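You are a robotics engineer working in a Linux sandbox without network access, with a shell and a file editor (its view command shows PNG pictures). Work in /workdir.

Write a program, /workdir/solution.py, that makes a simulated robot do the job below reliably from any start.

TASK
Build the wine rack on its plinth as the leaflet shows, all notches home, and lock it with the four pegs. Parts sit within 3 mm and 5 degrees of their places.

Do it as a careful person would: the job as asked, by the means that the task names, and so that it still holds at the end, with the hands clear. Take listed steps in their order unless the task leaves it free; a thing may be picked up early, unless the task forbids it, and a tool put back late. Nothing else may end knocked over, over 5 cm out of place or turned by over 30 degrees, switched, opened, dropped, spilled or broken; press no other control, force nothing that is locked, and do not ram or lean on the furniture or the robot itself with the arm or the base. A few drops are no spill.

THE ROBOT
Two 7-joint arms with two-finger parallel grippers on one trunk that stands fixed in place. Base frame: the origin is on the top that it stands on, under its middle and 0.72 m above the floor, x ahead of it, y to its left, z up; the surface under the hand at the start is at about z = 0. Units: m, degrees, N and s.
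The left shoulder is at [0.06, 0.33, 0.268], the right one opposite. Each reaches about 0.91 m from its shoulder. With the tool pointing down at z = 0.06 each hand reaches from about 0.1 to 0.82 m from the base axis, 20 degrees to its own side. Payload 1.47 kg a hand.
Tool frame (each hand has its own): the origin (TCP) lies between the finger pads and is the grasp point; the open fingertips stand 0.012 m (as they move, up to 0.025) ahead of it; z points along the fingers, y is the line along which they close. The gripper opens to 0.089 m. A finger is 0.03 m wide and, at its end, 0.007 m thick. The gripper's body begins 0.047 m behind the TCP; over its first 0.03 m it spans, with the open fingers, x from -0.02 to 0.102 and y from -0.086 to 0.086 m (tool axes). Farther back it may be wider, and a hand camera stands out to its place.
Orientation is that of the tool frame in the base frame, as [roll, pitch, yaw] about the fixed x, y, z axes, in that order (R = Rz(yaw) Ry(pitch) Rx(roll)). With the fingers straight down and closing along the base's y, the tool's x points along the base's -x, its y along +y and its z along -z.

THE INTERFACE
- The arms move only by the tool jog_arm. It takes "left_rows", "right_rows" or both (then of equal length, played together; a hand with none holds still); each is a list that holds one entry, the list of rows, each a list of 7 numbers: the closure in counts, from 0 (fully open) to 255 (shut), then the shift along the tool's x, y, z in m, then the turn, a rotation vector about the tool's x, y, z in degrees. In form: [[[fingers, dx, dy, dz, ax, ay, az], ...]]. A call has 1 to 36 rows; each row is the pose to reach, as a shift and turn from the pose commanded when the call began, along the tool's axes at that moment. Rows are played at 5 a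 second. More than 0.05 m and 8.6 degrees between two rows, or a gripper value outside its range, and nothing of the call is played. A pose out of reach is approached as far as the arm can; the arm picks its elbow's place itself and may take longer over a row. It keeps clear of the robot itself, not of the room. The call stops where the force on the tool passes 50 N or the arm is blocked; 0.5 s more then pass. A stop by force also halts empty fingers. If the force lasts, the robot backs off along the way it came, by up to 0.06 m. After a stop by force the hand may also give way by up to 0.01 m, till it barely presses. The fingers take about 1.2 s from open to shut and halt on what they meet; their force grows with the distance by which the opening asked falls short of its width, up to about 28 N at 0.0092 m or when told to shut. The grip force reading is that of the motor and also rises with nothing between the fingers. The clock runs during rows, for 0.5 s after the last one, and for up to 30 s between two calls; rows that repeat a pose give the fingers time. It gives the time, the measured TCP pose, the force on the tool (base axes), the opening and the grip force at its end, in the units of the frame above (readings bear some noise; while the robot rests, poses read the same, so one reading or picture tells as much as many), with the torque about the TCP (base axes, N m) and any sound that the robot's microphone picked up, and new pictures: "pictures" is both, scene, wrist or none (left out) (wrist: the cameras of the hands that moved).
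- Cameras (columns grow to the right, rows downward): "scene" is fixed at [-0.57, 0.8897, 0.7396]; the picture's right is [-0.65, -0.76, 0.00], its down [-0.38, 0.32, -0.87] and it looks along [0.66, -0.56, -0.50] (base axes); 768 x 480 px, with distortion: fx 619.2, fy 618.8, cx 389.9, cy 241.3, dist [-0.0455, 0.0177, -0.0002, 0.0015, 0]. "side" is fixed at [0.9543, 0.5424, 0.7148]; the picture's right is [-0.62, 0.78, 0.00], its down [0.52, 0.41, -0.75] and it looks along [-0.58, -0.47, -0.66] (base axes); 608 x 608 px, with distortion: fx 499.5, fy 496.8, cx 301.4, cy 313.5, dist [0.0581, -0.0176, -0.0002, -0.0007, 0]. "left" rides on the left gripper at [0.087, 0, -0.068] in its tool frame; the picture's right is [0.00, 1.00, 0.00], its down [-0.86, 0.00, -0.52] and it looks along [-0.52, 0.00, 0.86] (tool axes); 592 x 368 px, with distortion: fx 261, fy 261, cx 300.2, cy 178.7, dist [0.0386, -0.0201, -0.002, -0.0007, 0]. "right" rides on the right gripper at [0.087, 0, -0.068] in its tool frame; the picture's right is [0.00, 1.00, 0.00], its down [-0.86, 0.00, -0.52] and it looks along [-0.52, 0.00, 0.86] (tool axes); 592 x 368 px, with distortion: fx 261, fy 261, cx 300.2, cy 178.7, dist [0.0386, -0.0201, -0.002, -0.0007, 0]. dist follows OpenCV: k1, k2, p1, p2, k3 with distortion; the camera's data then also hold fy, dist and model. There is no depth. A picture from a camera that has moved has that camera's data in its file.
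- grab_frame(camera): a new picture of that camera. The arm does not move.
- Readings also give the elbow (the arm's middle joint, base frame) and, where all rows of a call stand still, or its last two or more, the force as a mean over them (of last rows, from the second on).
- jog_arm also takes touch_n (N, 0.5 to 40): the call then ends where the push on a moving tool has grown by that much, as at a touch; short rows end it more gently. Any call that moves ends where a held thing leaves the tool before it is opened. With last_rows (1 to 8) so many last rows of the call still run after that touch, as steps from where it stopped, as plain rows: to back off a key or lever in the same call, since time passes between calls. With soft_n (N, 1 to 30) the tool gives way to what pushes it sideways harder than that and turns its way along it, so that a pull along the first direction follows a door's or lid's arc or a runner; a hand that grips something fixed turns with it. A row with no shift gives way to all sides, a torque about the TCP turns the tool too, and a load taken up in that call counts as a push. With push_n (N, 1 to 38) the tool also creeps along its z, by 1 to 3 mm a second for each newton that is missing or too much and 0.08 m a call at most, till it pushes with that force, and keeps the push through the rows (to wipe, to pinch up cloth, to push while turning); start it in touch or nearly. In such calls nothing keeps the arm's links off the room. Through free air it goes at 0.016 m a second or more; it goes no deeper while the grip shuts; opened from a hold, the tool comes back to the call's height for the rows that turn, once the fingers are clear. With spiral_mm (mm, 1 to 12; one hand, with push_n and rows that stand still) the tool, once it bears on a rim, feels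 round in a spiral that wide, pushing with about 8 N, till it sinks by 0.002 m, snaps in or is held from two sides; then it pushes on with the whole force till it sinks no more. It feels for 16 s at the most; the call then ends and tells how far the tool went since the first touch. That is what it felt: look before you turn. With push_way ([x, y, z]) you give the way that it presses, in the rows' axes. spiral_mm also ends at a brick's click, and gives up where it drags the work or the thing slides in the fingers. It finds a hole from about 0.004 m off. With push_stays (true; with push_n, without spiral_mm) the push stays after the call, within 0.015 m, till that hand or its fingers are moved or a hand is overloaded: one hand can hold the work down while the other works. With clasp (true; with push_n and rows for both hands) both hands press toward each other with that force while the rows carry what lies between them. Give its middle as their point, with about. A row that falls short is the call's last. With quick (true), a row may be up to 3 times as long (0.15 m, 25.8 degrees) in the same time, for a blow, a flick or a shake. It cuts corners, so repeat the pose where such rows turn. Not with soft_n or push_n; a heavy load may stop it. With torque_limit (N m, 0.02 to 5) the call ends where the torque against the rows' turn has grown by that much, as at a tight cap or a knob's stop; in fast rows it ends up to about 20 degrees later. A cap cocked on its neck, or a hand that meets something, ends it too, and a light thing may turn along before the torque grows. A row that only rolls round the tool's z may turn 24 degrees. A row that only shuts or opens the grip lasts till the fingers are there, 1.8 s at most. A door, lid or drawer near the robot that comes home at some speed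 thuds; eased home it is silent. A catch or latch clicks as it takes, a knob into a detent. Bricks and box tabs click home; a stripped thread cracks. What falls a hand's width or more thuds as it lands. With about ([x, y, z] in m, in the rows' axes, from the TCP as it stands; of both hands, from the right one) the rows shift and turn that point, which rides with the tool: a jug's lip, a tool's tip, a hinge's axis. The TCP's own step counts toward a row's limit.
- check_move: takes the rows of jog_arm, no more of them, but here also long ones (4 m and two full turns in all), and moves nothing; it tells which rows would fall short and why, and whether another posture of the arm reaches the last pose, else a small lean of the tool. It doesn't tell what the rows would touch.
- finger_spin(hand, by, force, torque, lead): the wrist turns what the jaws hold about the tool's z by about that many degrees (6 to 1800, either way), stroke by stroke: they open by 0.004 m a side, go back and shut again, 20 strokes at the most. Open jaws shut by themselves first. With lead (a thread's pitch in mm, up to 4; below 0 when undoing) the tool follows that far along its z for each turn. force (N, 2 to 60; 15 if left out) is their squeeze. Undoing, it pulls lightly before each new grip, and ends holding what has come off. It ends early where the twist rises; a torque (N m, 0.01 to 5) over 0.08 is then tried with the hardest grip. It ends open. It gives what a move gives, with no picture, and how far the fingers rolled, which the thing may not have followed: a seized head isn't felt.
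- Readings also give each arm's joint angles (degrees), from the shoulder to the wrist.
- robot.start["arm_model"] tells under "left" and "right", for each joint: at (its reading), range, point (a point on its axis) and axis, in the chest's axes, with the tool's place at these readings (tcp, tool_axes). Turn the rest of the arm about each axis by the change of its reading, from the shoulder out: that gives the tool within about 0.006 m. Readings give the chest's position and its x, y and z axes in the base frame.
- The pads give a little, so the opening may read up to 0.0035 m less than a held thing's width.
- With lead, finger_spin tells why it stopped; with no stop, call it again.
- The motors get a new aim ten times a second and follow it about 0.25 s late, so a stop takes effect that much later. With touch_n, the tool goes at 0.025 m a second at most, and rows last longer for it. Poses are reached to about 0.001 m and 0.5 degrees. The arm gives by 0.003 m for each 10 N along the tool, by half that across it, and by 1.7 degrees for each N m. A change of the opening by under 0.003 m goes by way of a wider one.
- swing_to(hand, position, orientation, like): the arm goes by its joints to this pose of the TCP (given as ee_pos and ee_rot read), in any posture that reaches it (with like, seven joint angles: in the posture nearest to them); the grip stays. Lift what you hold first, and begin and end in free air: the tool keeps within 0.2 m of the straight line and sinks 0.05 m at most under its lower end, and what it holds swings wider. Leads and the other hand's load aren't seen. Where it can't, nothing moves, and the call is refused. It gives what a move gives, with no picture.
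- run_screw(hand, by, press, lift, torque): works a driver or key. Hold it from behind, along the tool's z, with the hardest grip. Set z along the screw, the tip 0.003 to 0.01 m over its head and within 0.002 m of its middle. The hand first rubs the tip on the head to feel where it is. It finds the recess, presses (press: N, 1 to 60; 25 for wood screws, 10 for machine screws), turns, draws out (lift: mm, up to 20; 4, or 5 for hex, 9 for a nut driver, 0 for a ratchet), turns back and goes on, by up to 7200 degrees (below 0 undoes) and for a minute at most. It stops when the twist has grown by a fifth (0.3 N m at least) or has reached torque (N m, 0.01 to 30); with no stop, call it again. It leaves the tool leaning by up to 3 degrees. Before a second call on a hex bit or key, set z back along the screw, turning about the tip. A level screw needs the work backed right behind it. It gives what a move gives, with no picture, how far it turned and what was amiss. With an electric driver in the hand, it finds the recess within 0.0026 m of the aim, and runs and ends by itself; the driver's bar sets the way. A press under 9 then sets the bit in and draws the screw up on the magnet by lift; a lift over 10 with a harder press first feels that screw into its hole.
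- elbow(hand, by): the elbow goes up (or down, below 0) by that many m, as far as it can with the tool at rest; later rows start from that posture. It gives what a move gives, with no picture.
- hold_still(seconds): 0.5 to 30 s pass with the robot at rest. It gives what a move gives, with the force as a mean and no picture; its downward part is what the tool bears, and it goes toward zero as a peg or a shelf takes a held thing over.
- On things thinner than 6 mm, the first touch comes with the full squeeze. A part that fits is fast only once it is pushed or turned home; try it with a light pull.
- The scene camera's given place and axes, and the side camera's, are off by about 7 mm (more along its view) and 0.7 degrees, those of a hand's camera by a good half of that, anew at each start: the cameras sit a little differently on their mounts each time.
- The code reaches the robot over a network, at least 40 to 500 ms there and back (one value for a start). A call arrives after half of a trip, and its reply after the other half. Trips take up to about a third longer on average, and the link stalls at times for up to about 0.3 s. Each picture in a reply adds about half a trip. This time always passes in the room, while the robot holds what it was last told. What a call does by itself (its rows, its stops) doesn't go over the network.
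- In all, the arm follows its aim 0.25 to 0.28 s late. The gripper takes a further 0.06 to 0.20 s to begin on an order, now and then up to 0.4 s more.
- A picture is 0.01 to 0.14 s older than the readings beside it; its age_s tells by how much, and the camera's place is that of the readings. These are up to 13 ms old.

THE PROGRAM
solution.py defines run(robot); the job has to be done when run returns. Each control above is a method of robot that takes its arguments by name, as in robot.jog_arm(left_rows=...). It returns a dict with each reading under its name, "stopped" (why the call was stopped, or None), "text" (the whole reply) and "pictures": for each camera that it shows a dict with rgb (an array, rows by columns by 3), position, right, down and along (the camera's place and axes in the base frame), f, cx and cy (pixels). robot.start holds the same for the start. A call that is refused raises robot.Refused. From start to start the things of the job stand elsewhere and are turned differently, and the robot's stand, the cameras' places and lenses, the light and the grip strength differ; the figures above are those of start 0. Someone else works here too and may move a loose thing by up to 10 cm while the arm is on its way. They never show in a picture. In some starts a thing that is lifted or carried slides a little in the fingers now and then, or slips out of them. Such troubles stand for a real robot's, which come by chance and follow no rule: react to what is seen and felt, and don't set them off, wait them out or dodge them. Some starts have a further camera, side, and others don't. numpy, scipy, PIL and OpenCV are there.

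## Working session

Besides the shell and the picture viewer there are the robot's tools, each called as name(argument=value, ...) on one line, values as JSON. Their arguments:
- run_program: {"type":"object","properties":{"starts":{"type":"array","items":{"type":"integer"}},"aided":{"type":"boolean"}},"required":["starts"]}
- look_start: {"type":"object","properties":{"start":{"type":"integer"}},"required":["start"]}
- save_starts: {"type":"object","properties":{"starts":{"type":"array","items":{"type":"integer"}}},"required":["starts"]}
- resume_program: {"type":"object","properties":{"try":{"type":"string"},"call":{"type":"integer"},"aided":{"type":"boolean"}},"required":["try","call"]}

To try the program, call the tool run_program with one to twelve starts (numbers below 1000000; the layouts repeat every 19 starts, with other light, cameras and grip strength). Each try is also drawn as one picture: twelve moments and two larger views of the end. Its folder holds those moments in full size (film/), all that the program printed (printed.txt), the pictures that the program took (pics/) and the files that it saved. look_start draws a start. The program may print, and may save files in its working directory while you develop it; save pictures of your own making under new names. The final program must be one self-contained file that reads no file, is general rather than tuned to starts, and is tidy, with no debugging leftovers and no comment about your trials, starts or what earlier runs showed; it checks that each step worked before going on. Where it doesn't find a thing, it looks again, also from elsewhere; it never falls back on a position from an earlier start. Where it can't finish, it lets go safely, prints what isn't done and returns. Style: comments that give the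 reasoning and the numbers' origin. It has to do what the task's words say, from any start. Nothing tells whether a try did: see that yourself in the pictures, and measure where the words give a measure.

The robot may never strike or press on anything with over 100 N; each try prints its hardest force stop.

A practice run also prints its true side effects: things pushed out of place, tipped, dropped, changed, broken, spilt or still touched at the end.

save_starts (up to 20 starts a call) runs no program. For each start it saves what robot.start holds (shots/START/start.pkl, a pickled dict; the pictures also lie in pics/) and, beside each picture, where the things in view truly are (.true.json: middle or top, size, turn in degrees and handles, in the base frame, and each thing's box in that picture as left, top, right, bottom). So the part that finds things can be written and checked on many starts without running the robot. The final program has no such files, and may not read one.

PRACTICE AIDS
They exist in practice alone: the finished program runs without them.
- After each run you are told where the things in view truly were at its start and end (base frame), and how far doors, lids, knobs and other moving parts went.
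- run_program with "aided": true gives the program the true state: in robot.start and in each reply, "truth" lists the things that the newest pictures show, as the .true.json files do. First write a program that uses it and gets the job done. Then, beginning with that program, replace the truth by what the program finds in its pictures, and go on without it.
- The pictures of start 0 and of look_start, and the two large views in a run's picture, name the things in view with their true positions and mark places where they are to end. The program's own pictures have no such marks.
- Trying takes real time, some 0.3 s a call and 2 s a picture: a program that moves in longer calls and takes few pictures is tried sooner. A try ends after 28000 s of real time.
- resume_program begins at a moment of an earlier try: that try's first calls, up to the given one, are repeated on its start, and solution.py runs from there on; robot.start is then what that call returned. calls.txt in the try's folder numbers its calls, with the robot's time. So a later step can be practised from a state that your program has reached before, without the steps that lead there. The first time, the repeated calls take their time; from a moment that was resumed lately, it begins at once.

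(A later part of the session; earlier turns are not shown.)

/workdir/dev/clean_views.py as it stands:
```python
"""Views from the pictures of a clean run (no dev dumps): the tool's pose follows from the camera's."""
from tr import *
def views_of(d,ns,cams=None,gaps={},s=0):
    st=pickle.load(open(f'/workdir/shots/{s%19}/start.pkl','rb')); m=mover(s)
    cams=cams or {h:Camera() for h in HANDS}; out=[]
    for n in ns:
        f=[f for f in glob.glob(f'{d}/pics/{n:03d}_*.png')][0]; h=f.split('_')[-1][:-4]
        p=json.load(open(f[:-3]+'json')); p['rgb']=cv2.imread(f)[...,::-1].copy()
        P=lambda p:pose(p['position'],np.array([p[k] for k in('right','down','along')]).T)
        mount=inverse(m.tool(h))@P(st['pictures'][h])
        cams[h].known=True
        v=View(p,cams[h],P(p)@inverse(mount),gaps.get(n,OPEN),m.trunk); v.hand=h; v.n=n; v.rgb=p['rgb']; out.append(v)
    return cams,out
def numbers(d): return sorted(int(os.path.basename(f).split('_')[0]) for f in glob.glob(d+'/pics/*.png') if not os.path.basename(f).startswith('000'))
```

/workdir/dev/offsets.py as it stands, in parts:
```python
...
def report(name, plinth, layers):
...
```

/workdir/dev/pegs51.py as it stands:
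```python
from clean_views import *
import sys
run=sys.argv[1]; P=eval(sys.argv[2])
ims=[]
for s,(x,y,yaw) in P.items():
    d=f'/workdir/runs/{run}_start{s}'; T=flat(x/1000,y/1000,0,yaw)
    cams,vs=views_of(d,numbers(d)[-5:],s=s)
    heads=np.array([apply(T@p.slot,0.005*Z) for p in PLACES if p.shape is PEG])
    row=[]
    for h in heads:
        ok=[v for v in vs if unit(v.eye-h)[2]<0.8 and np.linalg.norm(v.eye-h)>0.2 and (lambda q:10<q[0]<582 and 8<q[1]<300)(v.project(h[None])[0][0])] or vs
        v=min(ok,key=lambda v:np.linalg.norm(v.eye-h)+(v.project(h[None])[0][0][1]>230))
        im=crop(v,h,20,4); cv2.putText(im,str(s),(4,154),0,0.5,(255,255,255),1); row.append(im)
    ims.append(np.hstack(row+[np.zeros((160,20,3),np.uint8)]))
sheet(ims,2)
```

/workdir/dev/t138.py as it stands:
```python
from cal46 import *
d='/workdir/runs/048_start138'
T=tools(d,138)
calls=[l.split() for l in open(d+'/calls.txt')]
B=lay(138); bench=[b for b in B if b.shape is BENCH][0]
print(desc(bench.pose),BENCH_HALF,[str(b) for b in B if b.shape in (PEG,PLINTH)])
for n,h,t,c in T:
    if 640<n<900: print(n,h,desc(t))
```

run_program(starts=[167,168,169,170,171,172,173,174,175,176,177,178])

```text
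start 167: the program ran to its end; ended at 1126 s after 719 calls; force stops 0; side effects: none; picture: runs/052_start167/film.png
truly, at the start (base frame, m): rack plinth middle [0.508, -0.204, 0.011], turned -1.0 degrees; notched runner middle [0.058, -0.193, 0.015], turned 166.0 degrees; notched runner middle [0.325, -0.63, 0.015], turned -9.0 degrees; scalloped rail middle [0.224, 0.24, 0.028], turned -90.0 degrees; scalloped rail middle [0.266, 0.24, 0.028], turned -90.0 degrees; side panel middle [0.469, -0.387, 0.059], turned 0.0 degrees; side panel middle [0.469, -0.439, 0.059], turned 0.0 degrees; scalloped rail middle [0.308, 0.24, 0.028], turned -90.0 degrees; scalloped rail middle [0.35, 0.24, 0.028], turned -90.0 degrees; side panel middle [0.469, -0.491, 0.059], turned 0.0 degrees; side panel middle [0.469, -0.543, 0.059], turned 0.0 degrees; scalloped rail middle [0.392, 0.24, 0.028], turned -90.0 degrees; scalloped rail middle [0.475, 0.094, 0.022], turned -90.0 degrees; dark top bar middle [0.3, -0.465, 0.023], turned -90.0 degrees; dark top bar middle [0.281, -0.146, 0.017], turned -75.0 degrees; locking peg middle [0.132, -0.122, 0.007], turned -152.0 degrees
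truly, at the end (base frame, m): rack plinth middle [0.508, -0.204, 0.011], turned -1.0 degrees; notched runner middle [0.657, -0.206, 0.028], turned -91.0 degrees; notched runner middle [0.361, -0.201, 0.028], turned -91.0 degrees; scalloped rail middle [0.51, -0.139, 0.26], turned 179.0 degrees; scalloped rail middle [0.51, -0.138, 0.152], turned 179.0 degrees; side panel middle [0.657, -0.206, 0.206], turned 89.0 degrees; side panel middle [0.657, -0.206, 0.098], turned -91.0 degrees; scalloped rail middle [0.508, -0.268, 0.152], turned 179.0 degrees; scalloped rail middle [0.51, -0.138, 0.044], turned 179.0 degrees; side panel middle [0.361, -0.2, 0.206], turned -91.0 degrees; side panel middle [0.361, -0.2, 0.098], turned -91.0 degrees; scalloped rail middle [0.508, -0.268, 0.044], turned -1.0 degrees; scalloped rail middle [0.507, -0.269, 0.26], turned 179.0 degrees; dark top bar middle [0.36, -0.201, 0.278], turned 89.0 degrees; dark top bar middle [0.656, -0.207, 0.278], turned 89.0 degrees; locking peg middle [0.361, -0.136, 0.282], turned -46.0 degrees
The rack is built and pegged.

start 168: the program ran to its end; ended at 1349 s after 812 calls; force stops 0; side effects: none; picture: runs/052_start168/film.png
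truly, at the start (base frame, m): rack plinth middle [0.536, 0.15, 0.011], turned 90.0 degrees; notched runner middle [0.761, 0.445, 0.019], turned -4.0 degrees; notched runner middle [0.711, 0.491, 0.02], turned 9.0 degrees; scalloped rail middle [0.676, -0.24, 0.028], turned 90.0 degrees; scalloped rail middle [0.634, -0.24, 0.028], turned 90.0 degrees; side panel middle [0.431, 0.387, 0.059], turned 180.0 degrees; side panel middle [0.431, 0.439, 0.059], turned 180.0 degrees; scalloped rail middle [0.592, -0.24, 0.028], turned 90.0 degrees; scalloped rail middle [0.55, -0.24, 0.028], turned 90.0 degrees; side panel middle [0.431, 0.491, 0.059], turned 180.0 degrees; side panel middle [0.431, 0.543, 0.059], turned 180.0 degrees; scalloped rail middle [0.508, -0.24, 0.028], turned 90.0 degrees; scalloped rail middle [0.801, -0.281, 0.022], turned -114.0 degrees; dark top bar middle [0.6, 0.465, 0.023], turned 90.0 degrees; dark top bar middle [0.804, 0.234, 0.017], turned -87.0 degrees; locking peg middle [0.851, 0.037, 0.007], turned -114.0 degrees
truly, at the end (base frame, m): rack plinth middle [0.536, 0.15, 0.011], turned 90.0 degrees; notched runner middle [0.536, 0.001, 0.028], turned 0.0 degrees; notched runner middle [0.537, 0.297, 0.028], turned 0.0 degrees; scalloped rail middle [0.602, 0.149, 0.152], turned -90.0 degrees; scalloped rail middle [0.472, 0.149, 0.26], turned -90.0 degrees; side panel middle [0.537, 0.001, 0.098], turned -180.0 degrees; side panel middle [0.536, 0.001, 0.206], turned 180.0 degrees; scalloped rail middle [0.472, 0.149, 0.152], turned -90.0 degrees; scalloped rail middle [0.472, 0.149, 0.044], turned 90.0 degrees; side panel middle [0.537, 0.297, 0.206], turned 180.0 degrees; side panel middle [0.537, 0.297, 0.098], turned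 -180.0 degrees; scalloped rail middle [0.602, 0.149, 0.044], turned -90.0 degrees; scalloped rail middle [0.602, 0.149, 0.26], turned -90.0 degrees; dark top bar middle [0.537, 0.001, 0.278], turned 0.0 degrees; dark top bar middle [0.537, 0.297, 0.278], turned 0.0 degrees; locking peg middle [0.602, 0.297, 0.282], turned -166.0 degrees
Setback: the fingers did not get to the peg at (0.697, 0.278, 0.006): stopped in row 7 (left hand): the force on the tool changed by as much as was asked; the commanded pose now lies on the row's line, as far along as the tool got
The rack is built and pegged.

start 169: the program ran to its end; ended at 1333 s after 790 calls; force stops 0; side effects: none; picture: runs/052_start169/film.png
truly, at the start (base frame, m): rack plinth middle [0.513, -0.281, 0.011], turned 157.0 degrees; notched runner middle [0.216, -0.565, 0.021], turned -90.0 degrees; notched runner middle [0.142, -0.537, 0.015], turned -80.0 degrees; scalloped rail middle [0.224, 0.14, 0.028], turned -90.0 degrees; scalloped rail middle [0.266, 0.14, 0.028], turned -90.0 degrees; side panel middle [0.469, -0.487, 0.059], turned 0.0 degrees; side panel middle [0.469, -0.539, 0.059], turned 0.0 degrees; scalloped rail middle [0.308, 0.14, 0.028], turned -90.0 degrees; scalloped rail middle [0.35, 0.14, 0.028], turned -90.0 degrees; side panel middle [0.469, -0.591, 0.059], turned 0.0 degrees; side panel middle [0.469, -0.643, 0.059], turned 0.0 degrees; scalloped rail middle [0.392, 0.14, 0.028], turned -90.0 degrees; scalloped rail middle [0.434, 0.14, 0.028], turned -90.0 degrees; dark top bar middle [0.3, -0.565, 0.023], turned -90.0 degrees; dark top bar middle [0.611, -0.695, 0.017], turned -6.0 degrees; locking peg middle [0.165, -0.314, 0.007], turned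 44.0 degrees
truly, at the end (base frame, m): rack plinth middle [0.513, -0.281, 0.011], turned 157.0 degrees; notched runner middle [0.649, -0.341, 0.028], turned -113.0 degrees; notched runner middle [0.377, -0.222, 0.028], turned 67.0 degrees; scalloped rail middle [0.539, -0.222, 0.26], turned -23.0 degrees; scalloped rail middle [0.487, -0.341, 0.26], turned 157.0 degrees; side panel middle [0.377, -0.222, 0.098], turned 67.0 degrees; side panel middle [0.649, -0.34, 0.206], turned 67.0 degrees; scalloped rail middle [0.487, -0.341, 0.152], turned -23.0 degrees; scalloped rail middle [0.539, -0.221, 0.044], turned -24.0 degrees; side panel middle [0.378, -0.222, 0.206], turned -114.0 degrees; side panel middle [0.649, -0.34, 0.098], turned -114.0 degrees; scalloped rail middle [0.487, -0.341, 0.044], turned -24.0 degrees; scalloped rail middle [0.539, -0.221, 0.152], turned -23.0 degrees; dark top bar middle [0.377, -0.223, 0.278], turned 66.0 degrees; dark top bar middle [0.649, -0.34, 0.278], turned 67.0 degrees; locking peg middle [0.351, -0.282, 0.282], turned -162.0 degrees
Setback: the rail at (0.384, 0.072, 0.267) slipped out of the right hand
The rack is built and pegged.

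start 170: the program ran to its end; ended at 1432 s after 728 calls; force stops 0; side effects: none; picture: runs/052_start170/film.png
truly, at the start (base frame, m): rack plinth middle [0.443, -0.165, 0.011], turned -168.0 degrees; notched runner middle [0.839, 0.154, 0.015], turned 135.0 degrees; notched runner middle [0.692, 0.115, 0.021], turned 90.0 degrees; scalloped rail middle [0.726, -0.59, 0.028], turned 90.0 degrees; scalloped rail middle [0.684, -0.59, 0.028], turned 90.0 degrees; side panel middle [0.481, 0.037, 0.059], turned 180.0 degrees; side panel middle [0.481, 0.089, 0.059], turned 180.0 degrees; scalloped rail middle [0.642, -0.59, 0.028], turned 90.0 degrees; scalloped rail middle [0.872, -0.462, 0.022], turned -111.0 degrees; side panel middle [0.481, 0.141, 0.059], turned 180.0 degrees; side panel middle [0.481, 0.193, 0.059], turned 180.0 degrees; scalloped rail middle [0.558, -0.59, 0.028], turned 90.0 degrees; scalloped rail middle [0.476, -0.568, 0.022], turned 94.0 degrees; dark top bar middle [0.65, 0.115, 0.023], turned 90.0 degrees; dark top bar middle [0.615, 0.26, 0.017], turned 160.0 degrees; locking peg middle [0.685, -0.062, 0.007], turned 33.0 degrees
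truly, at the end (base frame, m): rack plinth middle [0.443, -0.165, 0.011], turned -168.0 degrees; notched runner middle [0.588, -0.135, 0.028], turned 102.0 degrees; notched runner middle [0.298, -0.195, 0.028], turned -78.0 degrees; scalloped rail middle [0.456, -0.228, 0.152], turned 12.0 degrees; scalloped rail middle [0.43, -0.101, 0.152], turned 12.0 degrees; side panel middle [0.298, -0.195, 0.098], turned -78.0 degrees; side panel middle [0.588, -0.135, 0.206], turned 102.0 degrees; scalloped rail middle [0.43, -0.101, 0.26], turned 12.0 degrees; scalloped rail middle [0.456, -0.229, 0.26], turned -168.0 degrees; side panel middle [0.298, -0.195, 0.206], turned 102.0 degrees; side panel middle [0.588, -0.134, 0.098], turned 102.0 degrees; scalloped rail middle [0.456, -0.228, 0.044], turned 12.0 degrees; scalloped rail middle [0.43, -0.101, 0.044], turned 12.0 degrees; dark top bar middle [0.298, -0.195, 0.278], turned 102.0 degrees; dark top bar middle [0.587, -0.135, 0.278], turned -78.0 degrees; locking peg middle [0.601, -0.199, 0.282], turned -155.0 degrees
Setback: the side panel at (0.565, -0.056, 0.222) slipped out of the right hand
Setback: the side panel has swung in the fingers
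The rack is built and pegged.

start 171: the program ran to its end; ended at 1023 s after 655 calls; force stops 0; side effects: none; picture: runs/052_start171/film.png
truly, at the start (base frame, m): rack plinth middle [0.38, -0.03, 0.011], turned -90.0 degrees; notched runner middle [0.057, -0.163, 0.015], turned -91.0 degrees; notched runner middle [0.332, -0.564, 0.015], turned 158.0 degrees; scalloped rail middle [0.18, 0.304, 0.022], turned -89.0 degrees; scalloped rail middle [0.266, 0.34, 0.028], turned -90.0 degrees; side panel middle [0.469, -0.287, 0.059], turned 0.0 degrees; side panel middle [0.469, -0.339, 0.059], turned 0.0 degrees; scalloped rail middle [0.308, 0.34, 0.028], turned -90.0 degrees; scalloped rail middle [0.35, 0.34, 0.028], turned -90.0 degrees; side panel middle [0.469, -0.391, 0.059], turned 0.0 degrees; side panel middle [0.469, -0.443, 0.059], turned 0.0 degrees; scalloped rail middle [0.392, 0.34, 0.028], turned -90.0 degrees; scalloped rail middle [0.434, 0.34, 0.028], turned -90.0 degrees; dark top bar middle [0.3, -0.365, 0.023], turned -90.0 degrees; dark top bar middle [0.342, -0.365, 0.023], turned -90.0 degrees; locking peg middle [0.089, 0.177, 0.007], turned 160.0 degrees
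truly, at the end (base frame, m): rack plinth middle [0.38, -0.03, 0.011], turned -90.0 degrees; notched runner middle [0.381, -0.178, 0.028], turned -180.0 degrees; notched runner middle [0.38, 0.118, 0.028], turned -180.0 degrees; scalloped rail middle [0.445, -0.03, 0.26], turned 90.0 degrees; scalloped rail middle [0.315, -0.031, 0.26], turned -90.0 degrees; side panel middle [0.381, -0.178, 0.206], turned 0.0 degrees; side panel middle [0.381, -0.178, 0.098], turned 0.0 degrees; scalloped rail middle [0.445, -0.03, 0.152], turned 90.0 degrees; scalloped rail middle [0.315, -0.031, 0.152], turned -90.0 degrees; side panel middle [0.379, 0.118, 0.206], turned 0.0 degrees; side panel middle [0.38, 0.118, 0.098], turned -180.0 degrees; scalloped rail middle [0.315, -0.03, 0.044], turned -90.0 degrees; scalloped rail middle [0.445, -0.03, 0.044], turned 90.0 degrees; dark top bar middle [0.379, 0.117, 0.278], turned 0.0 degrees; dark top bar middle [0.38, -0.179, 0.278], turned 0.0 degrees; locking peg middle [0.445, -0.178, 0.282], turned -162.0 degrees
The rack is built and pegged.

start 172: the program ran to its end; ended at 1037 s after 678 calls; force stops 0; side effects: none; picture: runs/052_start172/film.png
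truly, at the start (base frame, m): rack plinth middle [0.415, 0.192, 0.011], turned -14.0 degrees; notched runner middle [0.73, 0.398, 0.015], turned 91.0 degrees; notched runner middle [0.545, 0.62, 0.015], turned 173.0 degrees; scalloped rail middle [0.676, -0.24, 0.028], turned 90.0 degrees; scalloped rail middle [0.804, -0.172, 0.022], turned -109.0 degrees; side panel middle [0.431, 0.387, 0.059], turned 180.0 degrees; side panel middle [0.431, 0.439, 0.059], turned 180.0 degrees; scalloped rail middle [0.592, -0.24, 0.028], turned 90.0 degrees; scalloped rail middle [0.55, -0.24, 0.028], turned 90.0 degrees; side panel middle [0.431, 0.491, 0.059], turned 180.0 degrees; side panel middle [0.431, 0.543, 0.059], turned 180.0 degrees; scalloped rail middle [0.508, -0.24, 0.028], turned 90.0 degrees; scalloped rail middle [0.466, -0.24, 0.028], turned 90.0 degrees; dark top bar middle [0.6, 0.465, 0.023], turned 90.0 degrees; dark top bar middle [0.826, 0.239, 0.017], turned -105.0 degrees; locking peg middle [0.393, -0.01, 0.007], turned 137.0 degrees
truly, at the end (base frame, m): rack plinth middle [0.415, 0.192, 0.011], turned -14.0 degrees; notched runner middle [0.559, 0.156, 0.028], turned -104.0 degrees; notched runner middle [0.272, 0.229, 0.028], turned 76.0 degrees; scalloped rail middle [0.4, 0.13, 0.26], turned 166.0 degrees; scalloped rail middle [0.431, 0.256, 0.26], turned 166.0 degrees; side panel middle [0.272, 0.229, 0.206], turned -104.0 degrees; side panel middle [0.559, 0.157, 0.206], turned 76.0 degrees; scalloped rail middle [0.432, 0.256, 0.152], turned 166.0 degrees; scalloped rail middle [0.4, 0.13, 0.152], turned 166.0 degrees; side panel middle [0.272, 0.23, 0.098], turned -104.0 degrees; side panel middle [0.559, 0.157, 0.098], turned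 -104.0 degrees; scalloped rail middle [0.4, 0.13, 0.044], turned -14.0 degrees; scalloped rail middle [0.432, 0.256, 0.044], turned -14.0 degrees; dark top bar middle [0.272, 0.229, 0.278], turned -104.0 degrees; dark top bar middle [0.559, 0.156, 0.278], turned 76.0 degrees; locking peg middle [0.287, 0.292, 0.282], turned -6.0 degrees
The rack is built and pegged.

start 173: the program ran to its end; ended at 959 s after 634 calls; force stops 0; side effects: none; picture: runs/052_start173/film.png
truly, at the start (base frame, m): rack plinth middle [0.488, -0.18, 0.011], turned -155.0 degrees; notched runner middle [0.096, -0.549, 0.015], turned 62.0 degrees; notched runner middle [0.153, -0.331, 0.015], turned 100.0 degrees; scalloped rail middle [0.224, 0.24, 0.028], turned -90.0 degrees; scalloped rail middle [0.266, 0.24, 0.028], turned -90.0 degrees; side panel middle [0.469, -0.387, 0.059], turned 0.0 degrees; side panel middle [0.469, -0.439, 0.059], turned 0.0 degrees; scalloped rail middle [0.308, 0.24, 0.028], turned -90.0 degrees; scalloped rail middle [0.35, 0.24, 0.028], turned -90.0 degrees; side panel middle [0.469, -0.491, 0.059], turned 0.0 degrees; side panel middle [0.469, -0.543, 0.059], turned 0.0 degrees; scalloped rail middle [0.392, 0.24, 0.028], turned -90.0 degrees; scalloped rail middle [0.434, 0.24, 0.028], turned -90.0 degrees; dark top bar middle [0.3, -0.465, 0.023], turned -90.0 degrees; dark top bar middle [0.384, -0.663, 0.017], turned -157.0 degrees; locking peg middle [0.157, 0.086, 0.007], turned -17.0 degrees
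truly, at the end (base frame, m): rack plinth middle [0.488, -0.18, 0.011], turned -155.0 degrees; notched runner middle [0.622, -0.119, 0.028], turned 115.0 degrees; notched runner middle [0.354, -0.243, 0.028], turned -65.0 degrees; scalloped rail middle [0.516, -0.24, 0.26], turned -155.0 degrees; scalloped rail middle [0.516, -0.24, 0.152], turned -155.0 degrees; side panel middle [0.623, -0.119, 0.098], turned 115.0 degrees; side panel middle [0.354, -0.243, 0.206], turned -65.0 degrees; scalloped rail middle [0.461, -0.122, 0.26], turned -155.0 degrees; scalloped rail middle [0.461, -0.122, 0.152], turned -155.0 degrees; side panel middle [0.623, -0.119, 0.206], turned 115.0 degrees; side panel middle [0.354, -0.242, 0.098], turned 115.0 degrees; scalloped rail middle [0.461, -0.121, 0.044], turned 25.0 degrees; scalloped rail middle [0.515, -0.239, 0.044], turned 25.0 degrees; dark top bar middle [0.354, -0.243, 0.278], turned -65.0 degrees; dark top bar middle [0.623, -0.119, 0.278], turned -65.0 degrees; locking peg middle [0.651, -0.178, 0.282], turned -168.0 degrees
Setback: the right arm did not get to its posture: None
The rack is built and pegged.

start 174: the program ran to its end; ended at 1077 s after 677 calls; force stops 0; side effects: none; picture: runs/052_start174/film.png
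truly, at the start (base frame, m): rack plinth middle [0.468, 0.179, 0.011], turned -164.0 degrees; notched runner middle [0.122, -0.039, 0.015], turned 97.0 degrees; notched runner middle [0.358, -0.383, 0.015], turned 47.0 degrees; scalloped rail middle [0.224, 0.54, 0.028], turned -90.0 degrees; scalloped rail middle [0.266, 0.54, 0.028], turned -90.0 degrees; side panel middle [0.469, -0.087, 0.059], turned 0.0 degrees; side panel middle [0.469, -0.139, 0.059], turned 0.0 degrees; scalloped rail middle [0.308, 0.54, 0.028], turned -90.0 degrees; scalloped rail middle [0.124, 0.605, 0.022], turned -82.0 degrees; side panel middle [0.469, -0.191, 0.059], turned 0.0 degrees; side panel middle [0.469, -0.243, 0.059], turned 0.0 degrees; scalloped rail middle [0.392, 0.54, 0.028], turned -90.0 degrees; scalloped rail middle [0.434, 0.54, 0.028], turned -90.0 degrees; dark top bar middle [0.3, -0.165, 0.023], turned -90.0 degrees; dark top bar middle [0.342, -0.165, 0.023], turned -90.0 degrees; locking peg middle [0.344, -0.014, 0.007], turned -6.0 degrees
truly, at the end (base frame, m): rack plinth middle [0.468, 0.179, 0.011], turned -164.0 degrees; notched runner middle [0.61, 0.219, 0.028], turned 106.0 degrees; notched runner middle [0.326, 0.138, 0.028], turned 106.0 degrees; scalloped rail middle [0.45, 0.241, 0.26], turned -164.0 degrees; scalloped rail middle [0.45, 0.241, 0.152], turned 16.0 degrees; side panel middle [0.326, 0.137, 0.098], turned -74.0 degrees; side panel middle [0.61, 0.219, 0.206], turned 106.0 degrees; scalloped rail middle [0.486, 0.116, 0.152], turned -164.0 degrees; scalloped rail middle [0.486, 0.116, 0.26], turned 16.0 degrees; side panel middle [0.326, 0.138, 0.206], turned -74.0 degrees; side panel middle [0.61, 0.219, 0.098], turned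 106.0 degrees; scalloped rail middle [0.45, 0.241, 0.044], turned 16.0 degrees; scalloped rail middle [0.486, 0.116, 0.044], turned 16.0 degrees; dark top bar middle [0.326, 0.139, 0.278], turned -74.0 degrees; dark top bar middle [0.61, 0.22, 0.278], turned 106.0 degrees; locking peg middle [0.593, 0.283, 0.282], turned -27.0 degrees
The rack is built and pegged.

start 175: the program ran to its end; ended at 1213 s after 723 calls; force stops 0; side effects: none; picture: runs/052_start175/film.png
truly, at the start (base frame, m): rack plinth middle [0.464, -0.048, 0.011], turned -28.0 degrees; notched runner middle [0.475, -0.527, 0.015], turned 163.0 degrees; notched runner middle [0.094, -0.243, 0.015], turned -168.0 degrees; scalloped rail middle [0.204, 0.284, 0.029], turned -95.0 degrees; scalloped rail middle [0.266, 0.34, 0.028], turned -90.0 degrees; side panel middle [0.469, -0.287, 0.059], turned 0.0 degrees; side panel middle [0.469, -0.339, 0.059], turned 0.0 degrees; scalloped rail middle [0.308, 0.34, 0.028], turned -90.0 degrees; scalloped rail middle [0.35, 0.34, 0.028], turned -90.0 degrees; side panel middle [0.469, -0.391, 0.059], turned 0.0 degrees; side panel middle [0.469, -0.443, 0.059], turned 0.0 degrees; scalloped rail middle [0.392, 0.34, 0.028], turned -90.0 degrees; scalloped rail middle [0.434, 0.34, 0.028], turned -90.0 degrees; dark top bar middle [0.3, -0.365, 0.023], turned -90.0 degrees; dark top bar middle [0.196, -0.496, 0.017], turned -30.0 degrees; locking peg middle [0.479, 0.172, 0.007], turned -22.0 degrees
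truly, at the end (base frame, m): rack plinth middle [0.463, -0.048, 0.011], turned -28.0 degrees; notched runner middle [0.595, -0.118, 0.028], turned 62.0 degrees; notched runner middle [0.333, 0.021, 0.028], turned -118.0 degrees; scalloped rail middle [0.434, -0.106, 0.26], turned -28.0 degrees; scalloped rail middle [0.434, -0.106, 0.152], turned -28.0 degrees; side panel middle [0.334, 0.021, 0.098], turned 62.0 degrees; side panel middle [0.334, 0.02, 0.206], turned 62.0 degrees; scalloped rail middle [0.495, 0.009, 0.152], turned -28.0 degrees; scalloped rail middle [0.495, 0.009, 0.044], turned -28.0 degrees; side panel middle [0.595, -0.118, 0.206], turned -118.0 degrees; side panel middle [0.595, -0.117, 0.098], turned 62.0 degrees; scalloped rail middle [0.434, -0.106, 0.044], turned 152.0 degrees; scalloped rail middle [0.495, 0.009, 0.26], turned -28.0 degrees; dark top bar middle [0.333, 0.02, 0.278], turned 62.0 degrees; dark top bar middle [0.594, -0.118, 0.278], turned -118.0 degrees; locking peg middle [0.625, -0.061, 0.282], turned -12.0 degrees
Setback: the rail at (0.204, 0.284, 0.029) is caught on something
The rack is built and pegged.

start 176: the program ran to its end; ended at 1564 s after 950 calls; force stops 0; side effects: none; picture: runs/052_start176/film.png
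truly, at the start (base frame, m): rack plinth middle [0.363, 0.14, 0.011], turned -90.0 degrees; notched runner middle [0.566, -0.305, 0.015], turned -177.0 degrees; notched runner middle [0.258, -0.165, 0.021], turned -90.0 degrees; scalloped rail middle [0.224, 0.54, 0.028], turned -90.0 degrees; scalloped rail middle [0.266, 0.54, 0.028], turned -90.0 degrees; side panel middle [0.469, -0.087, 0.059], turned 0.0 degrees; side panel middle [0.469, -0.139, 0.059], turned 0.0 degrees; scalloped rail middle [0.308, 0.54, 0.028], turned -90.0 degrees; scalloped rail middle [0.35, 0.54, 0.028], turned -90.0 degrees; side panel middle [0.469, -0.191, 0.059], turned 0.0 degrees; side panel middle [0.469, -0.243, 0.059], turned 0.0 degrees; scalloped rail middle [0.392, 0.54, 0.028], turned -90.0 degrees; scalloped rail middle [0.434, 0.54, 0.028], turned -90.0 degrees; dark top bar middle [0.3, -0.165, 0.023], turned -90.0 degrees; dark top bar middle [0.123, -0.085, 0.017], turned 96.0 degrees; locking peg middle [0.015, 0.443, 0.007], turned 50.0 degrees
truly, at the end (base frame, m): rack plinth middle [0.363, 0.14, 0.011], turned -90.0 degrees; notched runner middle [0.364, 0.288, 0.028], turned 180.0 degrees; notched runner middle [0.362, -0.008, 0.028], turned 180.0 degrees; scalloped rail middle [0.429, 0.139, 0.26], turned -90.0 degrees; scalloped rail middle [0.299, 0.139, 0.26], turned -90.0 degrees; side panel middle [0.364, 0.288, 0.098], turned 0.0 degrees; side panel middle [0.363, -0.009, 0.206], turned 0.0 degrees; scalloped rail middle [0.429, 0.14, 0.152], turned 90.0 degrees; scalloped rail middle [0.298, 0.14, 0.044], turned 90.0 degrees; side panel middle [0.365, 0.287, 0.206], turned 0.0 degrees; side panel middle [0.363, -0.008, 0.098], turned 180.0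 degrees; scalloped rail middle [0.299, 0.14, 0.152], turned 90.0 degrees; scalloped rail middle [0.428, 0.14, 0.044], turned -90.0 degrees; dark top bar middle [0.364, -0.009, 0.278], turned 0.0 degrees; dark top bar middle [0.365, 0.287, 0.278], turned 180.0 degrees; locking peg middle [0.333, 0.062, 0.028], turned -54.0 degrees
Setback: the rail at (0.391, 0.540, 0.089) slipped out of the left hand
Setback: the side panel at (0.470, -0.185, 0.059) is not where it was
Setback: the peg at (0.133, 0.059, 0.340) slipped out of the left hand
Setback: the peg at (0.311, 0.006, 0.409) slipped out of the left hand
Setback: not found: peg
Setback: no way to bring a peg to its place
Setback: no way to bring a peg to its place
Stopped: not found: peg
Not built in: 1 x peg

start 177: the program ran to its end; ended at 1039 s after 706 calls; force stops 0; side effects: none; picture: runs/052_start177/film.png
truly, at the start (base frame, m): rack plinth middle [0.536, 0.134, 0.011], turned -175.0 degrees; notched runner middle [0.867, 0.416, 0.018], turned -36.0 degrees; notched runner middle [0.717, 0.607, 0.015], turned 6.0 degrees; scalloped rail middle [0.776, -0.24, 0.028], turned 90.0 degrees; scalloped rail middle [0.734, -0.24, 0.028], turned 90.0 degrees; side panel middle [0.531, 0.387, 0.059], turned 180.0 degrees; side panel middle [0.531, 0.439, 0.059], turned 180.0 degrees; scalloped rail middle [0.692, -0.24, 0.028], turned 90.0 degrees; scalloped rail middle [0.65, -0.24, 0.028], turned 90.0 degrees; side panel middle [0.531, 0.491, 0.059], turned 180.0 degrees; side panel middle [0.531, 0.543, 0.059], turned 180.0 degrees; scalloped rail middle [0.608, -0.24, 0.028], turned 90.0 degrees; scalloped rail middle [0.566, -0.24, 0.028], turned 90.0 degrees; dark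 top bar middle [0.7, 0.465, 0.023], turned 90.0 degrees; dark top bar middle [0.528, 0.316, 0.017], turned 8.0 degrees; locking peg middle [0.754, 0.267, 0.007], turned -163.0 degrees
truly, at the end (base frame, m): rack plinth middle [0.536, 0.134, 0.011], turned -175.0 degrees; notched runner middle [0.389, 0.121, 0.028], turned -85.0 degrees; notched runner middle [0.684, 0.147, 0.028], turned -85.0 degrees; scalloped rail middle [0.531, 0.199, 0.044], turned 5.0 degrees; scalloped rail middle [0.543, 0.07, 0.152], turned 5.0 degrees; side panel middle [0.389, 0.122, 0.206], turned -85.0 degrees; side panel middle [0.684, 0.147, 0.206], turned -85.0 degrees; scalloped rail middle [0.531, 0.2, 0.152], turned -175.0 degrees; scalloped rail middle [0.531, 0.199, 0.26], turned -175.0 degrees; side panel middle [0.389, 0.122, 0.098], turned -85.0 degrees; side panel middle [0.684, 0.148, 0.098], turned -85.0 degrees; scalloped rail middle [0.542, 0.07, 0.044], turned 5.0 degrees; scalloped rail middle [0.543, 0.07, 0.26], turned -175.0 degrees; dark top bar middle [0.39, 0.122, 0.278], turned -85.0 degrees; dark top bar middle [0.684, 0.147, 0.278], turned 95.0 degrees; locking peg middle [0.678, 0.212, 0.282], turned 139.0 degrees
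Setback: the top bar at (0.685, 0.149, 0.278) is not where it was
Setback: the top bar at (0.685, 0.149, 0.278) is not where it was
The rack is built and pegged.

start 178: the program ran to its end; ended at 1090 s after 623 calls; force stops 0; side effects: none; picture: runs/052_start178/film.png
truly, at the start (base frame, m): rack plinth middle [0.51, 0.142, 0.011], turned 92.0 degrees; notched runner middle [0.73, 0.455, 0.02], turned -177.0 degrees; notched runner middle [0.824, 0.255, 0.015], turned 121.0 degrees; scalloped rail middle [0.676, -0.24, 0.028], turned 90.0 degrees; scalloped rail middle [0.634, -0.24, 0.028], turned 90.0 degrees; side panel middle [0.431, 0.387, 0.059], turned 180.0 degrees; side panel middle [0.431, 0.439, 0.059], turned 180.0 degrees; scalloped rail middle [0.592, -0.24, 0.028], turned 90.0 degrees; scalloped rail middle [0.55, -0.24, 0.028], turned 90.0 degrees; side panel middle [0.431, 0.491, 0.059], turned 180.0 degrees; side panel middle [0.431, 0.543, 0.059], turned 180.0 degrees; scalloped rail middle [0.508, -0.24, 0.028], turned 90.0 degrees; scalloped rail middle [0.466, -0.24, 0.028], turned 90.0 degrees; dark top bar middle [0.6, 0.465, 0.023], turned 90.0 degrees; dark top bar middle [0.649, 0.633, 0.017], turned 177.0 degrees; locking peg middle [0.802, -0.203, 0.007], turned -134.0 degrees
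truly, at the end (base frame, m): rack plinth middle [0.51, 0.142, 0.011], turned 92.0 degrees; notched runner middle [0.515, -0.006, 0.028], turned -178.0 degrees; notched runner middle [0.504, 0.29, 0.028], turned 2.0 degrees; scalloped rail middle [0.575, 0.143, 0.26], turned -88.0 degrees; scalloped rail middle [0.445, 0.138, 0.26], turned 92.0 degrees; side panel middle [0.515, -0.007, 0.098], turned -178.0 degrees; side panel middle [0.515, -0.007, 0.206], turned -178.0 degrees; scalloped rail middle [0.575, 0.144, 0.044], turned 92.0 degrees; scalloped rail middle [0.445, 0.139, 0.152], turned 92.0 degrees; side panel middle [0.504, 0.289, 0.206], turned -178.0 degrees; side panel middle [0.505, 0.289, 0.098], turned -178.0 degrees; scalloped rail middle [0.575, 0.143, 0.152], turned -88.0 degrees; scalloped rail middle [0.445, 0.139, 0.044], turned 92.0 degrees; dark top bar middle [0.504, 0.288, 0.278], turned -178.0 degrees; dark top bar middle [0.515, -0.007, 0.278], turned -178.0 degrees; locking peg middle [0.45, -0.01, 0.282], turned 51.0 degrees
The rack is built and pegged.
```

```bash
cd /workdir; cd dev; cat > off52.py <<'EOF'
from offsets import report
D={167:((508,-204),[(657,-206,361,-201),(510,-138,508,-268),(657,-206,361,-200),(510,-138,508,-268),(657,-206,361,-200),(510,-139,507,-269),(360,-201,656,-207)]),
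168:((536,150),[(536,1,537,297),(472,149,602,149),(537,1,537,297),(602,149,472,149),(536,1,537,297),(472,149,602,149),(537,1,537,297)]),
169:((513,-281),[(649,-341,377,-222),(539,-221,487,-341),(377,-222,649,-340),(487,-341,539,-221),(649,-340,378,-222),(539,-222,487,-341),(377,-223,649,-340)]),
170:((443,-165),[(588,-135,298,-195),(456,-228,430,-101),(298,-195,588,-134),(456,-228,430,-101),(588,-135,298,-195),(430,-101,456,-229),(298,-195,587,-135)]),
171:((380,-30),[(381,-178,380,118),(315,-30,445,-30),(381,-178,380,118),(445,-30,315,-31),(381,-178,379,118),(445,-30,315,-31),(379,117,380,-179)]),
172:((415,192),[(559,156,272,229),(400,130,432,256),(272,230,559,157),(432,256,400,130),(272,229,559,157),(400,130,431,256),(272,229,559,156)]),
173:((488,-180),[(622,-119,354,-243),(461,-121,515,-239),(623,-119,354,-242),(516,-240,461,-122),(354,-243,623,-119),(516,-240,461,-122),(354,-243,623,-119)]),
174:((468,179),[(610,219,326,138),(450,241,486,116),(326,137,610,219),(450,241,486,116),(610,219,326,138),(450,241,486,116),(326,139,610,220)]),
175:((463,-48),[(595,-118,333,21),(495,9,434,-106),(334,21,595,-117),(434,-106,495,9),(334,20,595,-118),(434,-106,495,9),(333,20,594,-118)]),
177:((536,134),[(389,121,684,147),(531,199,542,70),(389,122,684,148),(543,70,531,200),(389,122,684,147),(531,199,543,70),(390,122,684,147)]),
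178:((510,142),[(515,-6,504,290),(575,144,445,139),(515,-7,505,289),(445,139,575,143),(515,-7,504,289),(575,143,445,138),(504,288,515,-7)])}
for s,(p,l) in D.items(): report(s,p,l)
EOF
python3 off52.py; python3 pegs51.py 052 "{167:(508,-204,-1),168:(536,150,90),169:(513,-281,157),170:(443,-165,-168),171:(380,-30,-90),172:(415,192,-14),173:(488,-180,-155),174:(468,179,-164),175:(463,-48,-28),177:(536,134,-175),178:(510,142,92)}"; sed -i 's/048_start138/052_start176/; s/,138)/,176)/; s/640<n<900/600<n<900/' t138.py; python3 t138.py
```

```text
167 (-1.0,-0.5) (-1.0,-1.0) (-1.0,-1.0) (-1.0,-1.0) (-1.0,-1.0) (-0.5,-0.0) (+0.0,+0.0) top 0.0 worst part 1.8
168 (-1.0,-0.5) (-1.0,-1.0) (-1.0,-1.0) (-1.0,-1.0) (-1.0,-0.5) (-1.0,-1.0) (-1.0,-1.0) top 1.4 worst part 1.8
169 (-0.2,+0.5) (+0.0,+0.0) (+0.0,+0.0) (+0.0,+0.0) (-0.5,-0.2) (-0.2,+0.5) (-0.2,+0.5) top 0.5 worst part 1.4
170 (+0.0,+0.0) (-0.1,-0.5) (-0.1,-0.5) (-0.1,-0.5) (+0.0,+0.0) (+0.0,+0.0) (+0.5,-0.1) top 0.5 worst part 1.0
171 (-0.0,-0.5) (+0.0,+0.0) (-0.0,-0.5) (-0.5,+0.0) (+0.0,+0.0) (-0.5,+0.0) (-1.0,+0.5) top 1.1 worst part 1.1
172 (-0.4,-0.6) (-0.7,-1.2) (-0.1,-1.6) (-0.7,-1.2) (-0.2,-1.1) (-0.2,-1.1) (-0.4,-0.6) top 0.7 worst part 1.6
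173 (+0.4,+0.9) (+0.0,+0.0) (-0.2,+0.7) (-0.0,+1.1) (-0.0,+1.1) (-0.0,+1.1) (-0.0,+1.1) top 1.1 worst part 1.3
174 (+0.1,+0.5) (+0.1,+0.5) (+0.3,+1.0) (+0.1,+0.5) (+0.1,+0.5) (+0.1,+0.5) (-0.1,-0.5) top 0.5 worst part 1.4
175 (-1.1,-0.0) (-1.6,-0.3) (-1.3,-0.7) (-1.6,-0.3) (-1.8,+0.2) (-1.6,-0.3) (-0.9,+0.6) top 1.1 worst part 2.2
177 (+0.5,-0.0) (+0.5,+0.5) (+0.6,+1.0) (+1.1,+0.9) (+0.5,+0.5) (+1.0,+0.4) (+1.0,+0.4) top 1.1 worst part 1.7
178 (+0.0,+0.5) (-0.5,+0.0) (-1.0,+0.0) (-1.0,+0.0) (-1.0,+0.5) (-1.5,+0.1) (-1.5,+0.6) top 1.6 worst part 2.0
(335.7 166.3 0.1 | 0.04 -0.01 -89.95) [0.65 0.39] ['plinth at (0.363, 0.141, 0.010)', 'peg at (0.200, -0.023, 0.007)', 'peg at (0.554, -0.011, 0.007)', 'peg at (0.015, 0.443, 0.007)', 'peg at (0.063, 0.216, 0.007)']
615 right (315.8 196.2 413.2 | 128.17 -13.37 121.33)
616 left (433.4 309.5 370.5 | -9.90 84.06 -107.01)
638 left (2.6 183.2 93.0 | -179.69 -35.98 28.01)
640 left (15.8 190.0 72.3 | 179.74 -35.64 28.47)
653 left (119.1 112.5 315.7 | -179.94 -21.08 -74.90)
656 left (-50.7 154.9 205.6 | -168.50 -58.27 -42.46)
661 left (119.1 -62.7 272.3 | -170.26 15.74 -75.13)
663 left (235.9 127.9 272.0 | 167.24 14.73 5.96)
666 left (148.5 122.0 293.6 | -173.63 3.25 104.31)
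673 right (154.7 74.4 102.8 | -179.83 -0.05 165.66)
675 right (154.8 73.8 76.8 | -179.77 -0.08 164.43)
687 left (519.5 147.8 333.2 | -177.68 -83.01 -122.56)
688 right (443.2 -18.9 370.2 | -177.53 85.48 -27.88)
703 left (6.1 480.0 98.2 | 163.95 -34.93 -28.34)
705 left (18.6 466.5 78.8 | 164.62 -35.07 -40.90)
719 left (255.9 17.1 315.8 | -179.95 -21.08 -12.01)
721 left (148.2 61.4 241.1 | -140.18 -15.33 -105.04)
725 left (276.5 -123.8 266.0 | -157.65 9.98 -54.67)
729 left (504.4 47.4 215.5 | 142.40 -42.09 -111.61)
735 left (213.0 81.4 271.9 | 153.53 -17.80 36.74)
738 left (650.6 60.3 329.1 | 179.93 -21.16 -24.41)
742 left (577.7 13.5 284.4 | 164.71 13.98 156.52)
746 left (580.3 -88.2 252.3 | -139.84 -16.94 -38.08)
749 left (650.2 219.5 238.9 | 138.86 -31.69 -5.60)
753 left (126.6 536.8 346.0 | -179.81 -21.18 -0.83)
758 left (558.4 531.3 346.0 | -179.94 -21.11 174.93)
761 left (525.8 193.9 346.7 | 179.98 -21.29 49.46)
764 left (204.7 277.3 345.9 | 179.84 -21.22 -46.93)
770 right (228.8 -31.9 345.5 | -179.95 -21.17 -144.80)
773 right (504.5 -119.4 346.3 | 179.86 -21.21 91.05)
776 right (538.5 -313.3 346.6 | -179.84 -21.33 -63.78)
778 right (287.5 -328.9 345.4 | -179.98 -21.13 -140.36)
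780 left (414.5 63.0 347.2 | 179.95 -20.98 -36.94)
785 left (367.1 -101.2 281.8 | 143.94 -6.20 151.71)
788 left (444.5 -106.2 296.7 | -154.89 7.72 -39.82)
791 left (552.0 159.7 281.4 | 143.93 -6.30 -27.89)
795 left (474.2 165.9 295.8 | -154.75 7.80 140.27)
800 right (-56.4 -189.1 310.3 | -180.00 -21.13 78.27)
812 right (143.0 -193.8 211.6 | 142.38 -41.89 -141.18)
817 right (117.5 -88.8 238.3 | -141.30 -12.37 106.82)
828 left (-121.9 48.4 211.8 | -141.97 -41.97 -123.47)
835 left (134.9 739.3 345.5 | -179.80 -21.14 -126.82)
838 left (437.6 639.5 346.1 | -179.84 -21.20 105.30)
841 left (447.9 437.5 345.9 | 179.79 -21.21 -51.17)
846 left (219.1 395.2 346.0 | -179.81 -21.21 -178.24)
850 left (50.3 112.7 345.6 | 179.80 -21.12 -19.46)
853 left (293.3 201.8 307.5 | -171.09 -39.83 -57.38)
856 right (539.1 -218.7 345.8 | -179.99 -21.19 166.34)
858 right (183.8 -259.2 345.8 | -179.88 -21.11 109.83)
864 left (192.5 542.7 345.9 | 179.97 -21.04 129.53)
867 left (427.1 612.9 345.9 | -179.83 -21.17 -28.51)
872 left (583.2 253.3 345.7 | -179.84 -21.17 144.94)
875 left (177.2 247.3 347.4 | -179.92 -21.00 44.50)
879 right (103.7 -27.6 345.6 | -179.70 -21.17 12.81)
885 right (525.3 -43.8 345.5 | -179.87 -21.35 147.32)
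887 right (513.0 -362.8 345.5 | -179.81 -21.15 61.96)
892 right (257.1 -273.6 345.6 | -179.95 -21.24 -134.17)
898 left (314.7 169.6 315.4 | -179.93 -21.19 -32.18)
```

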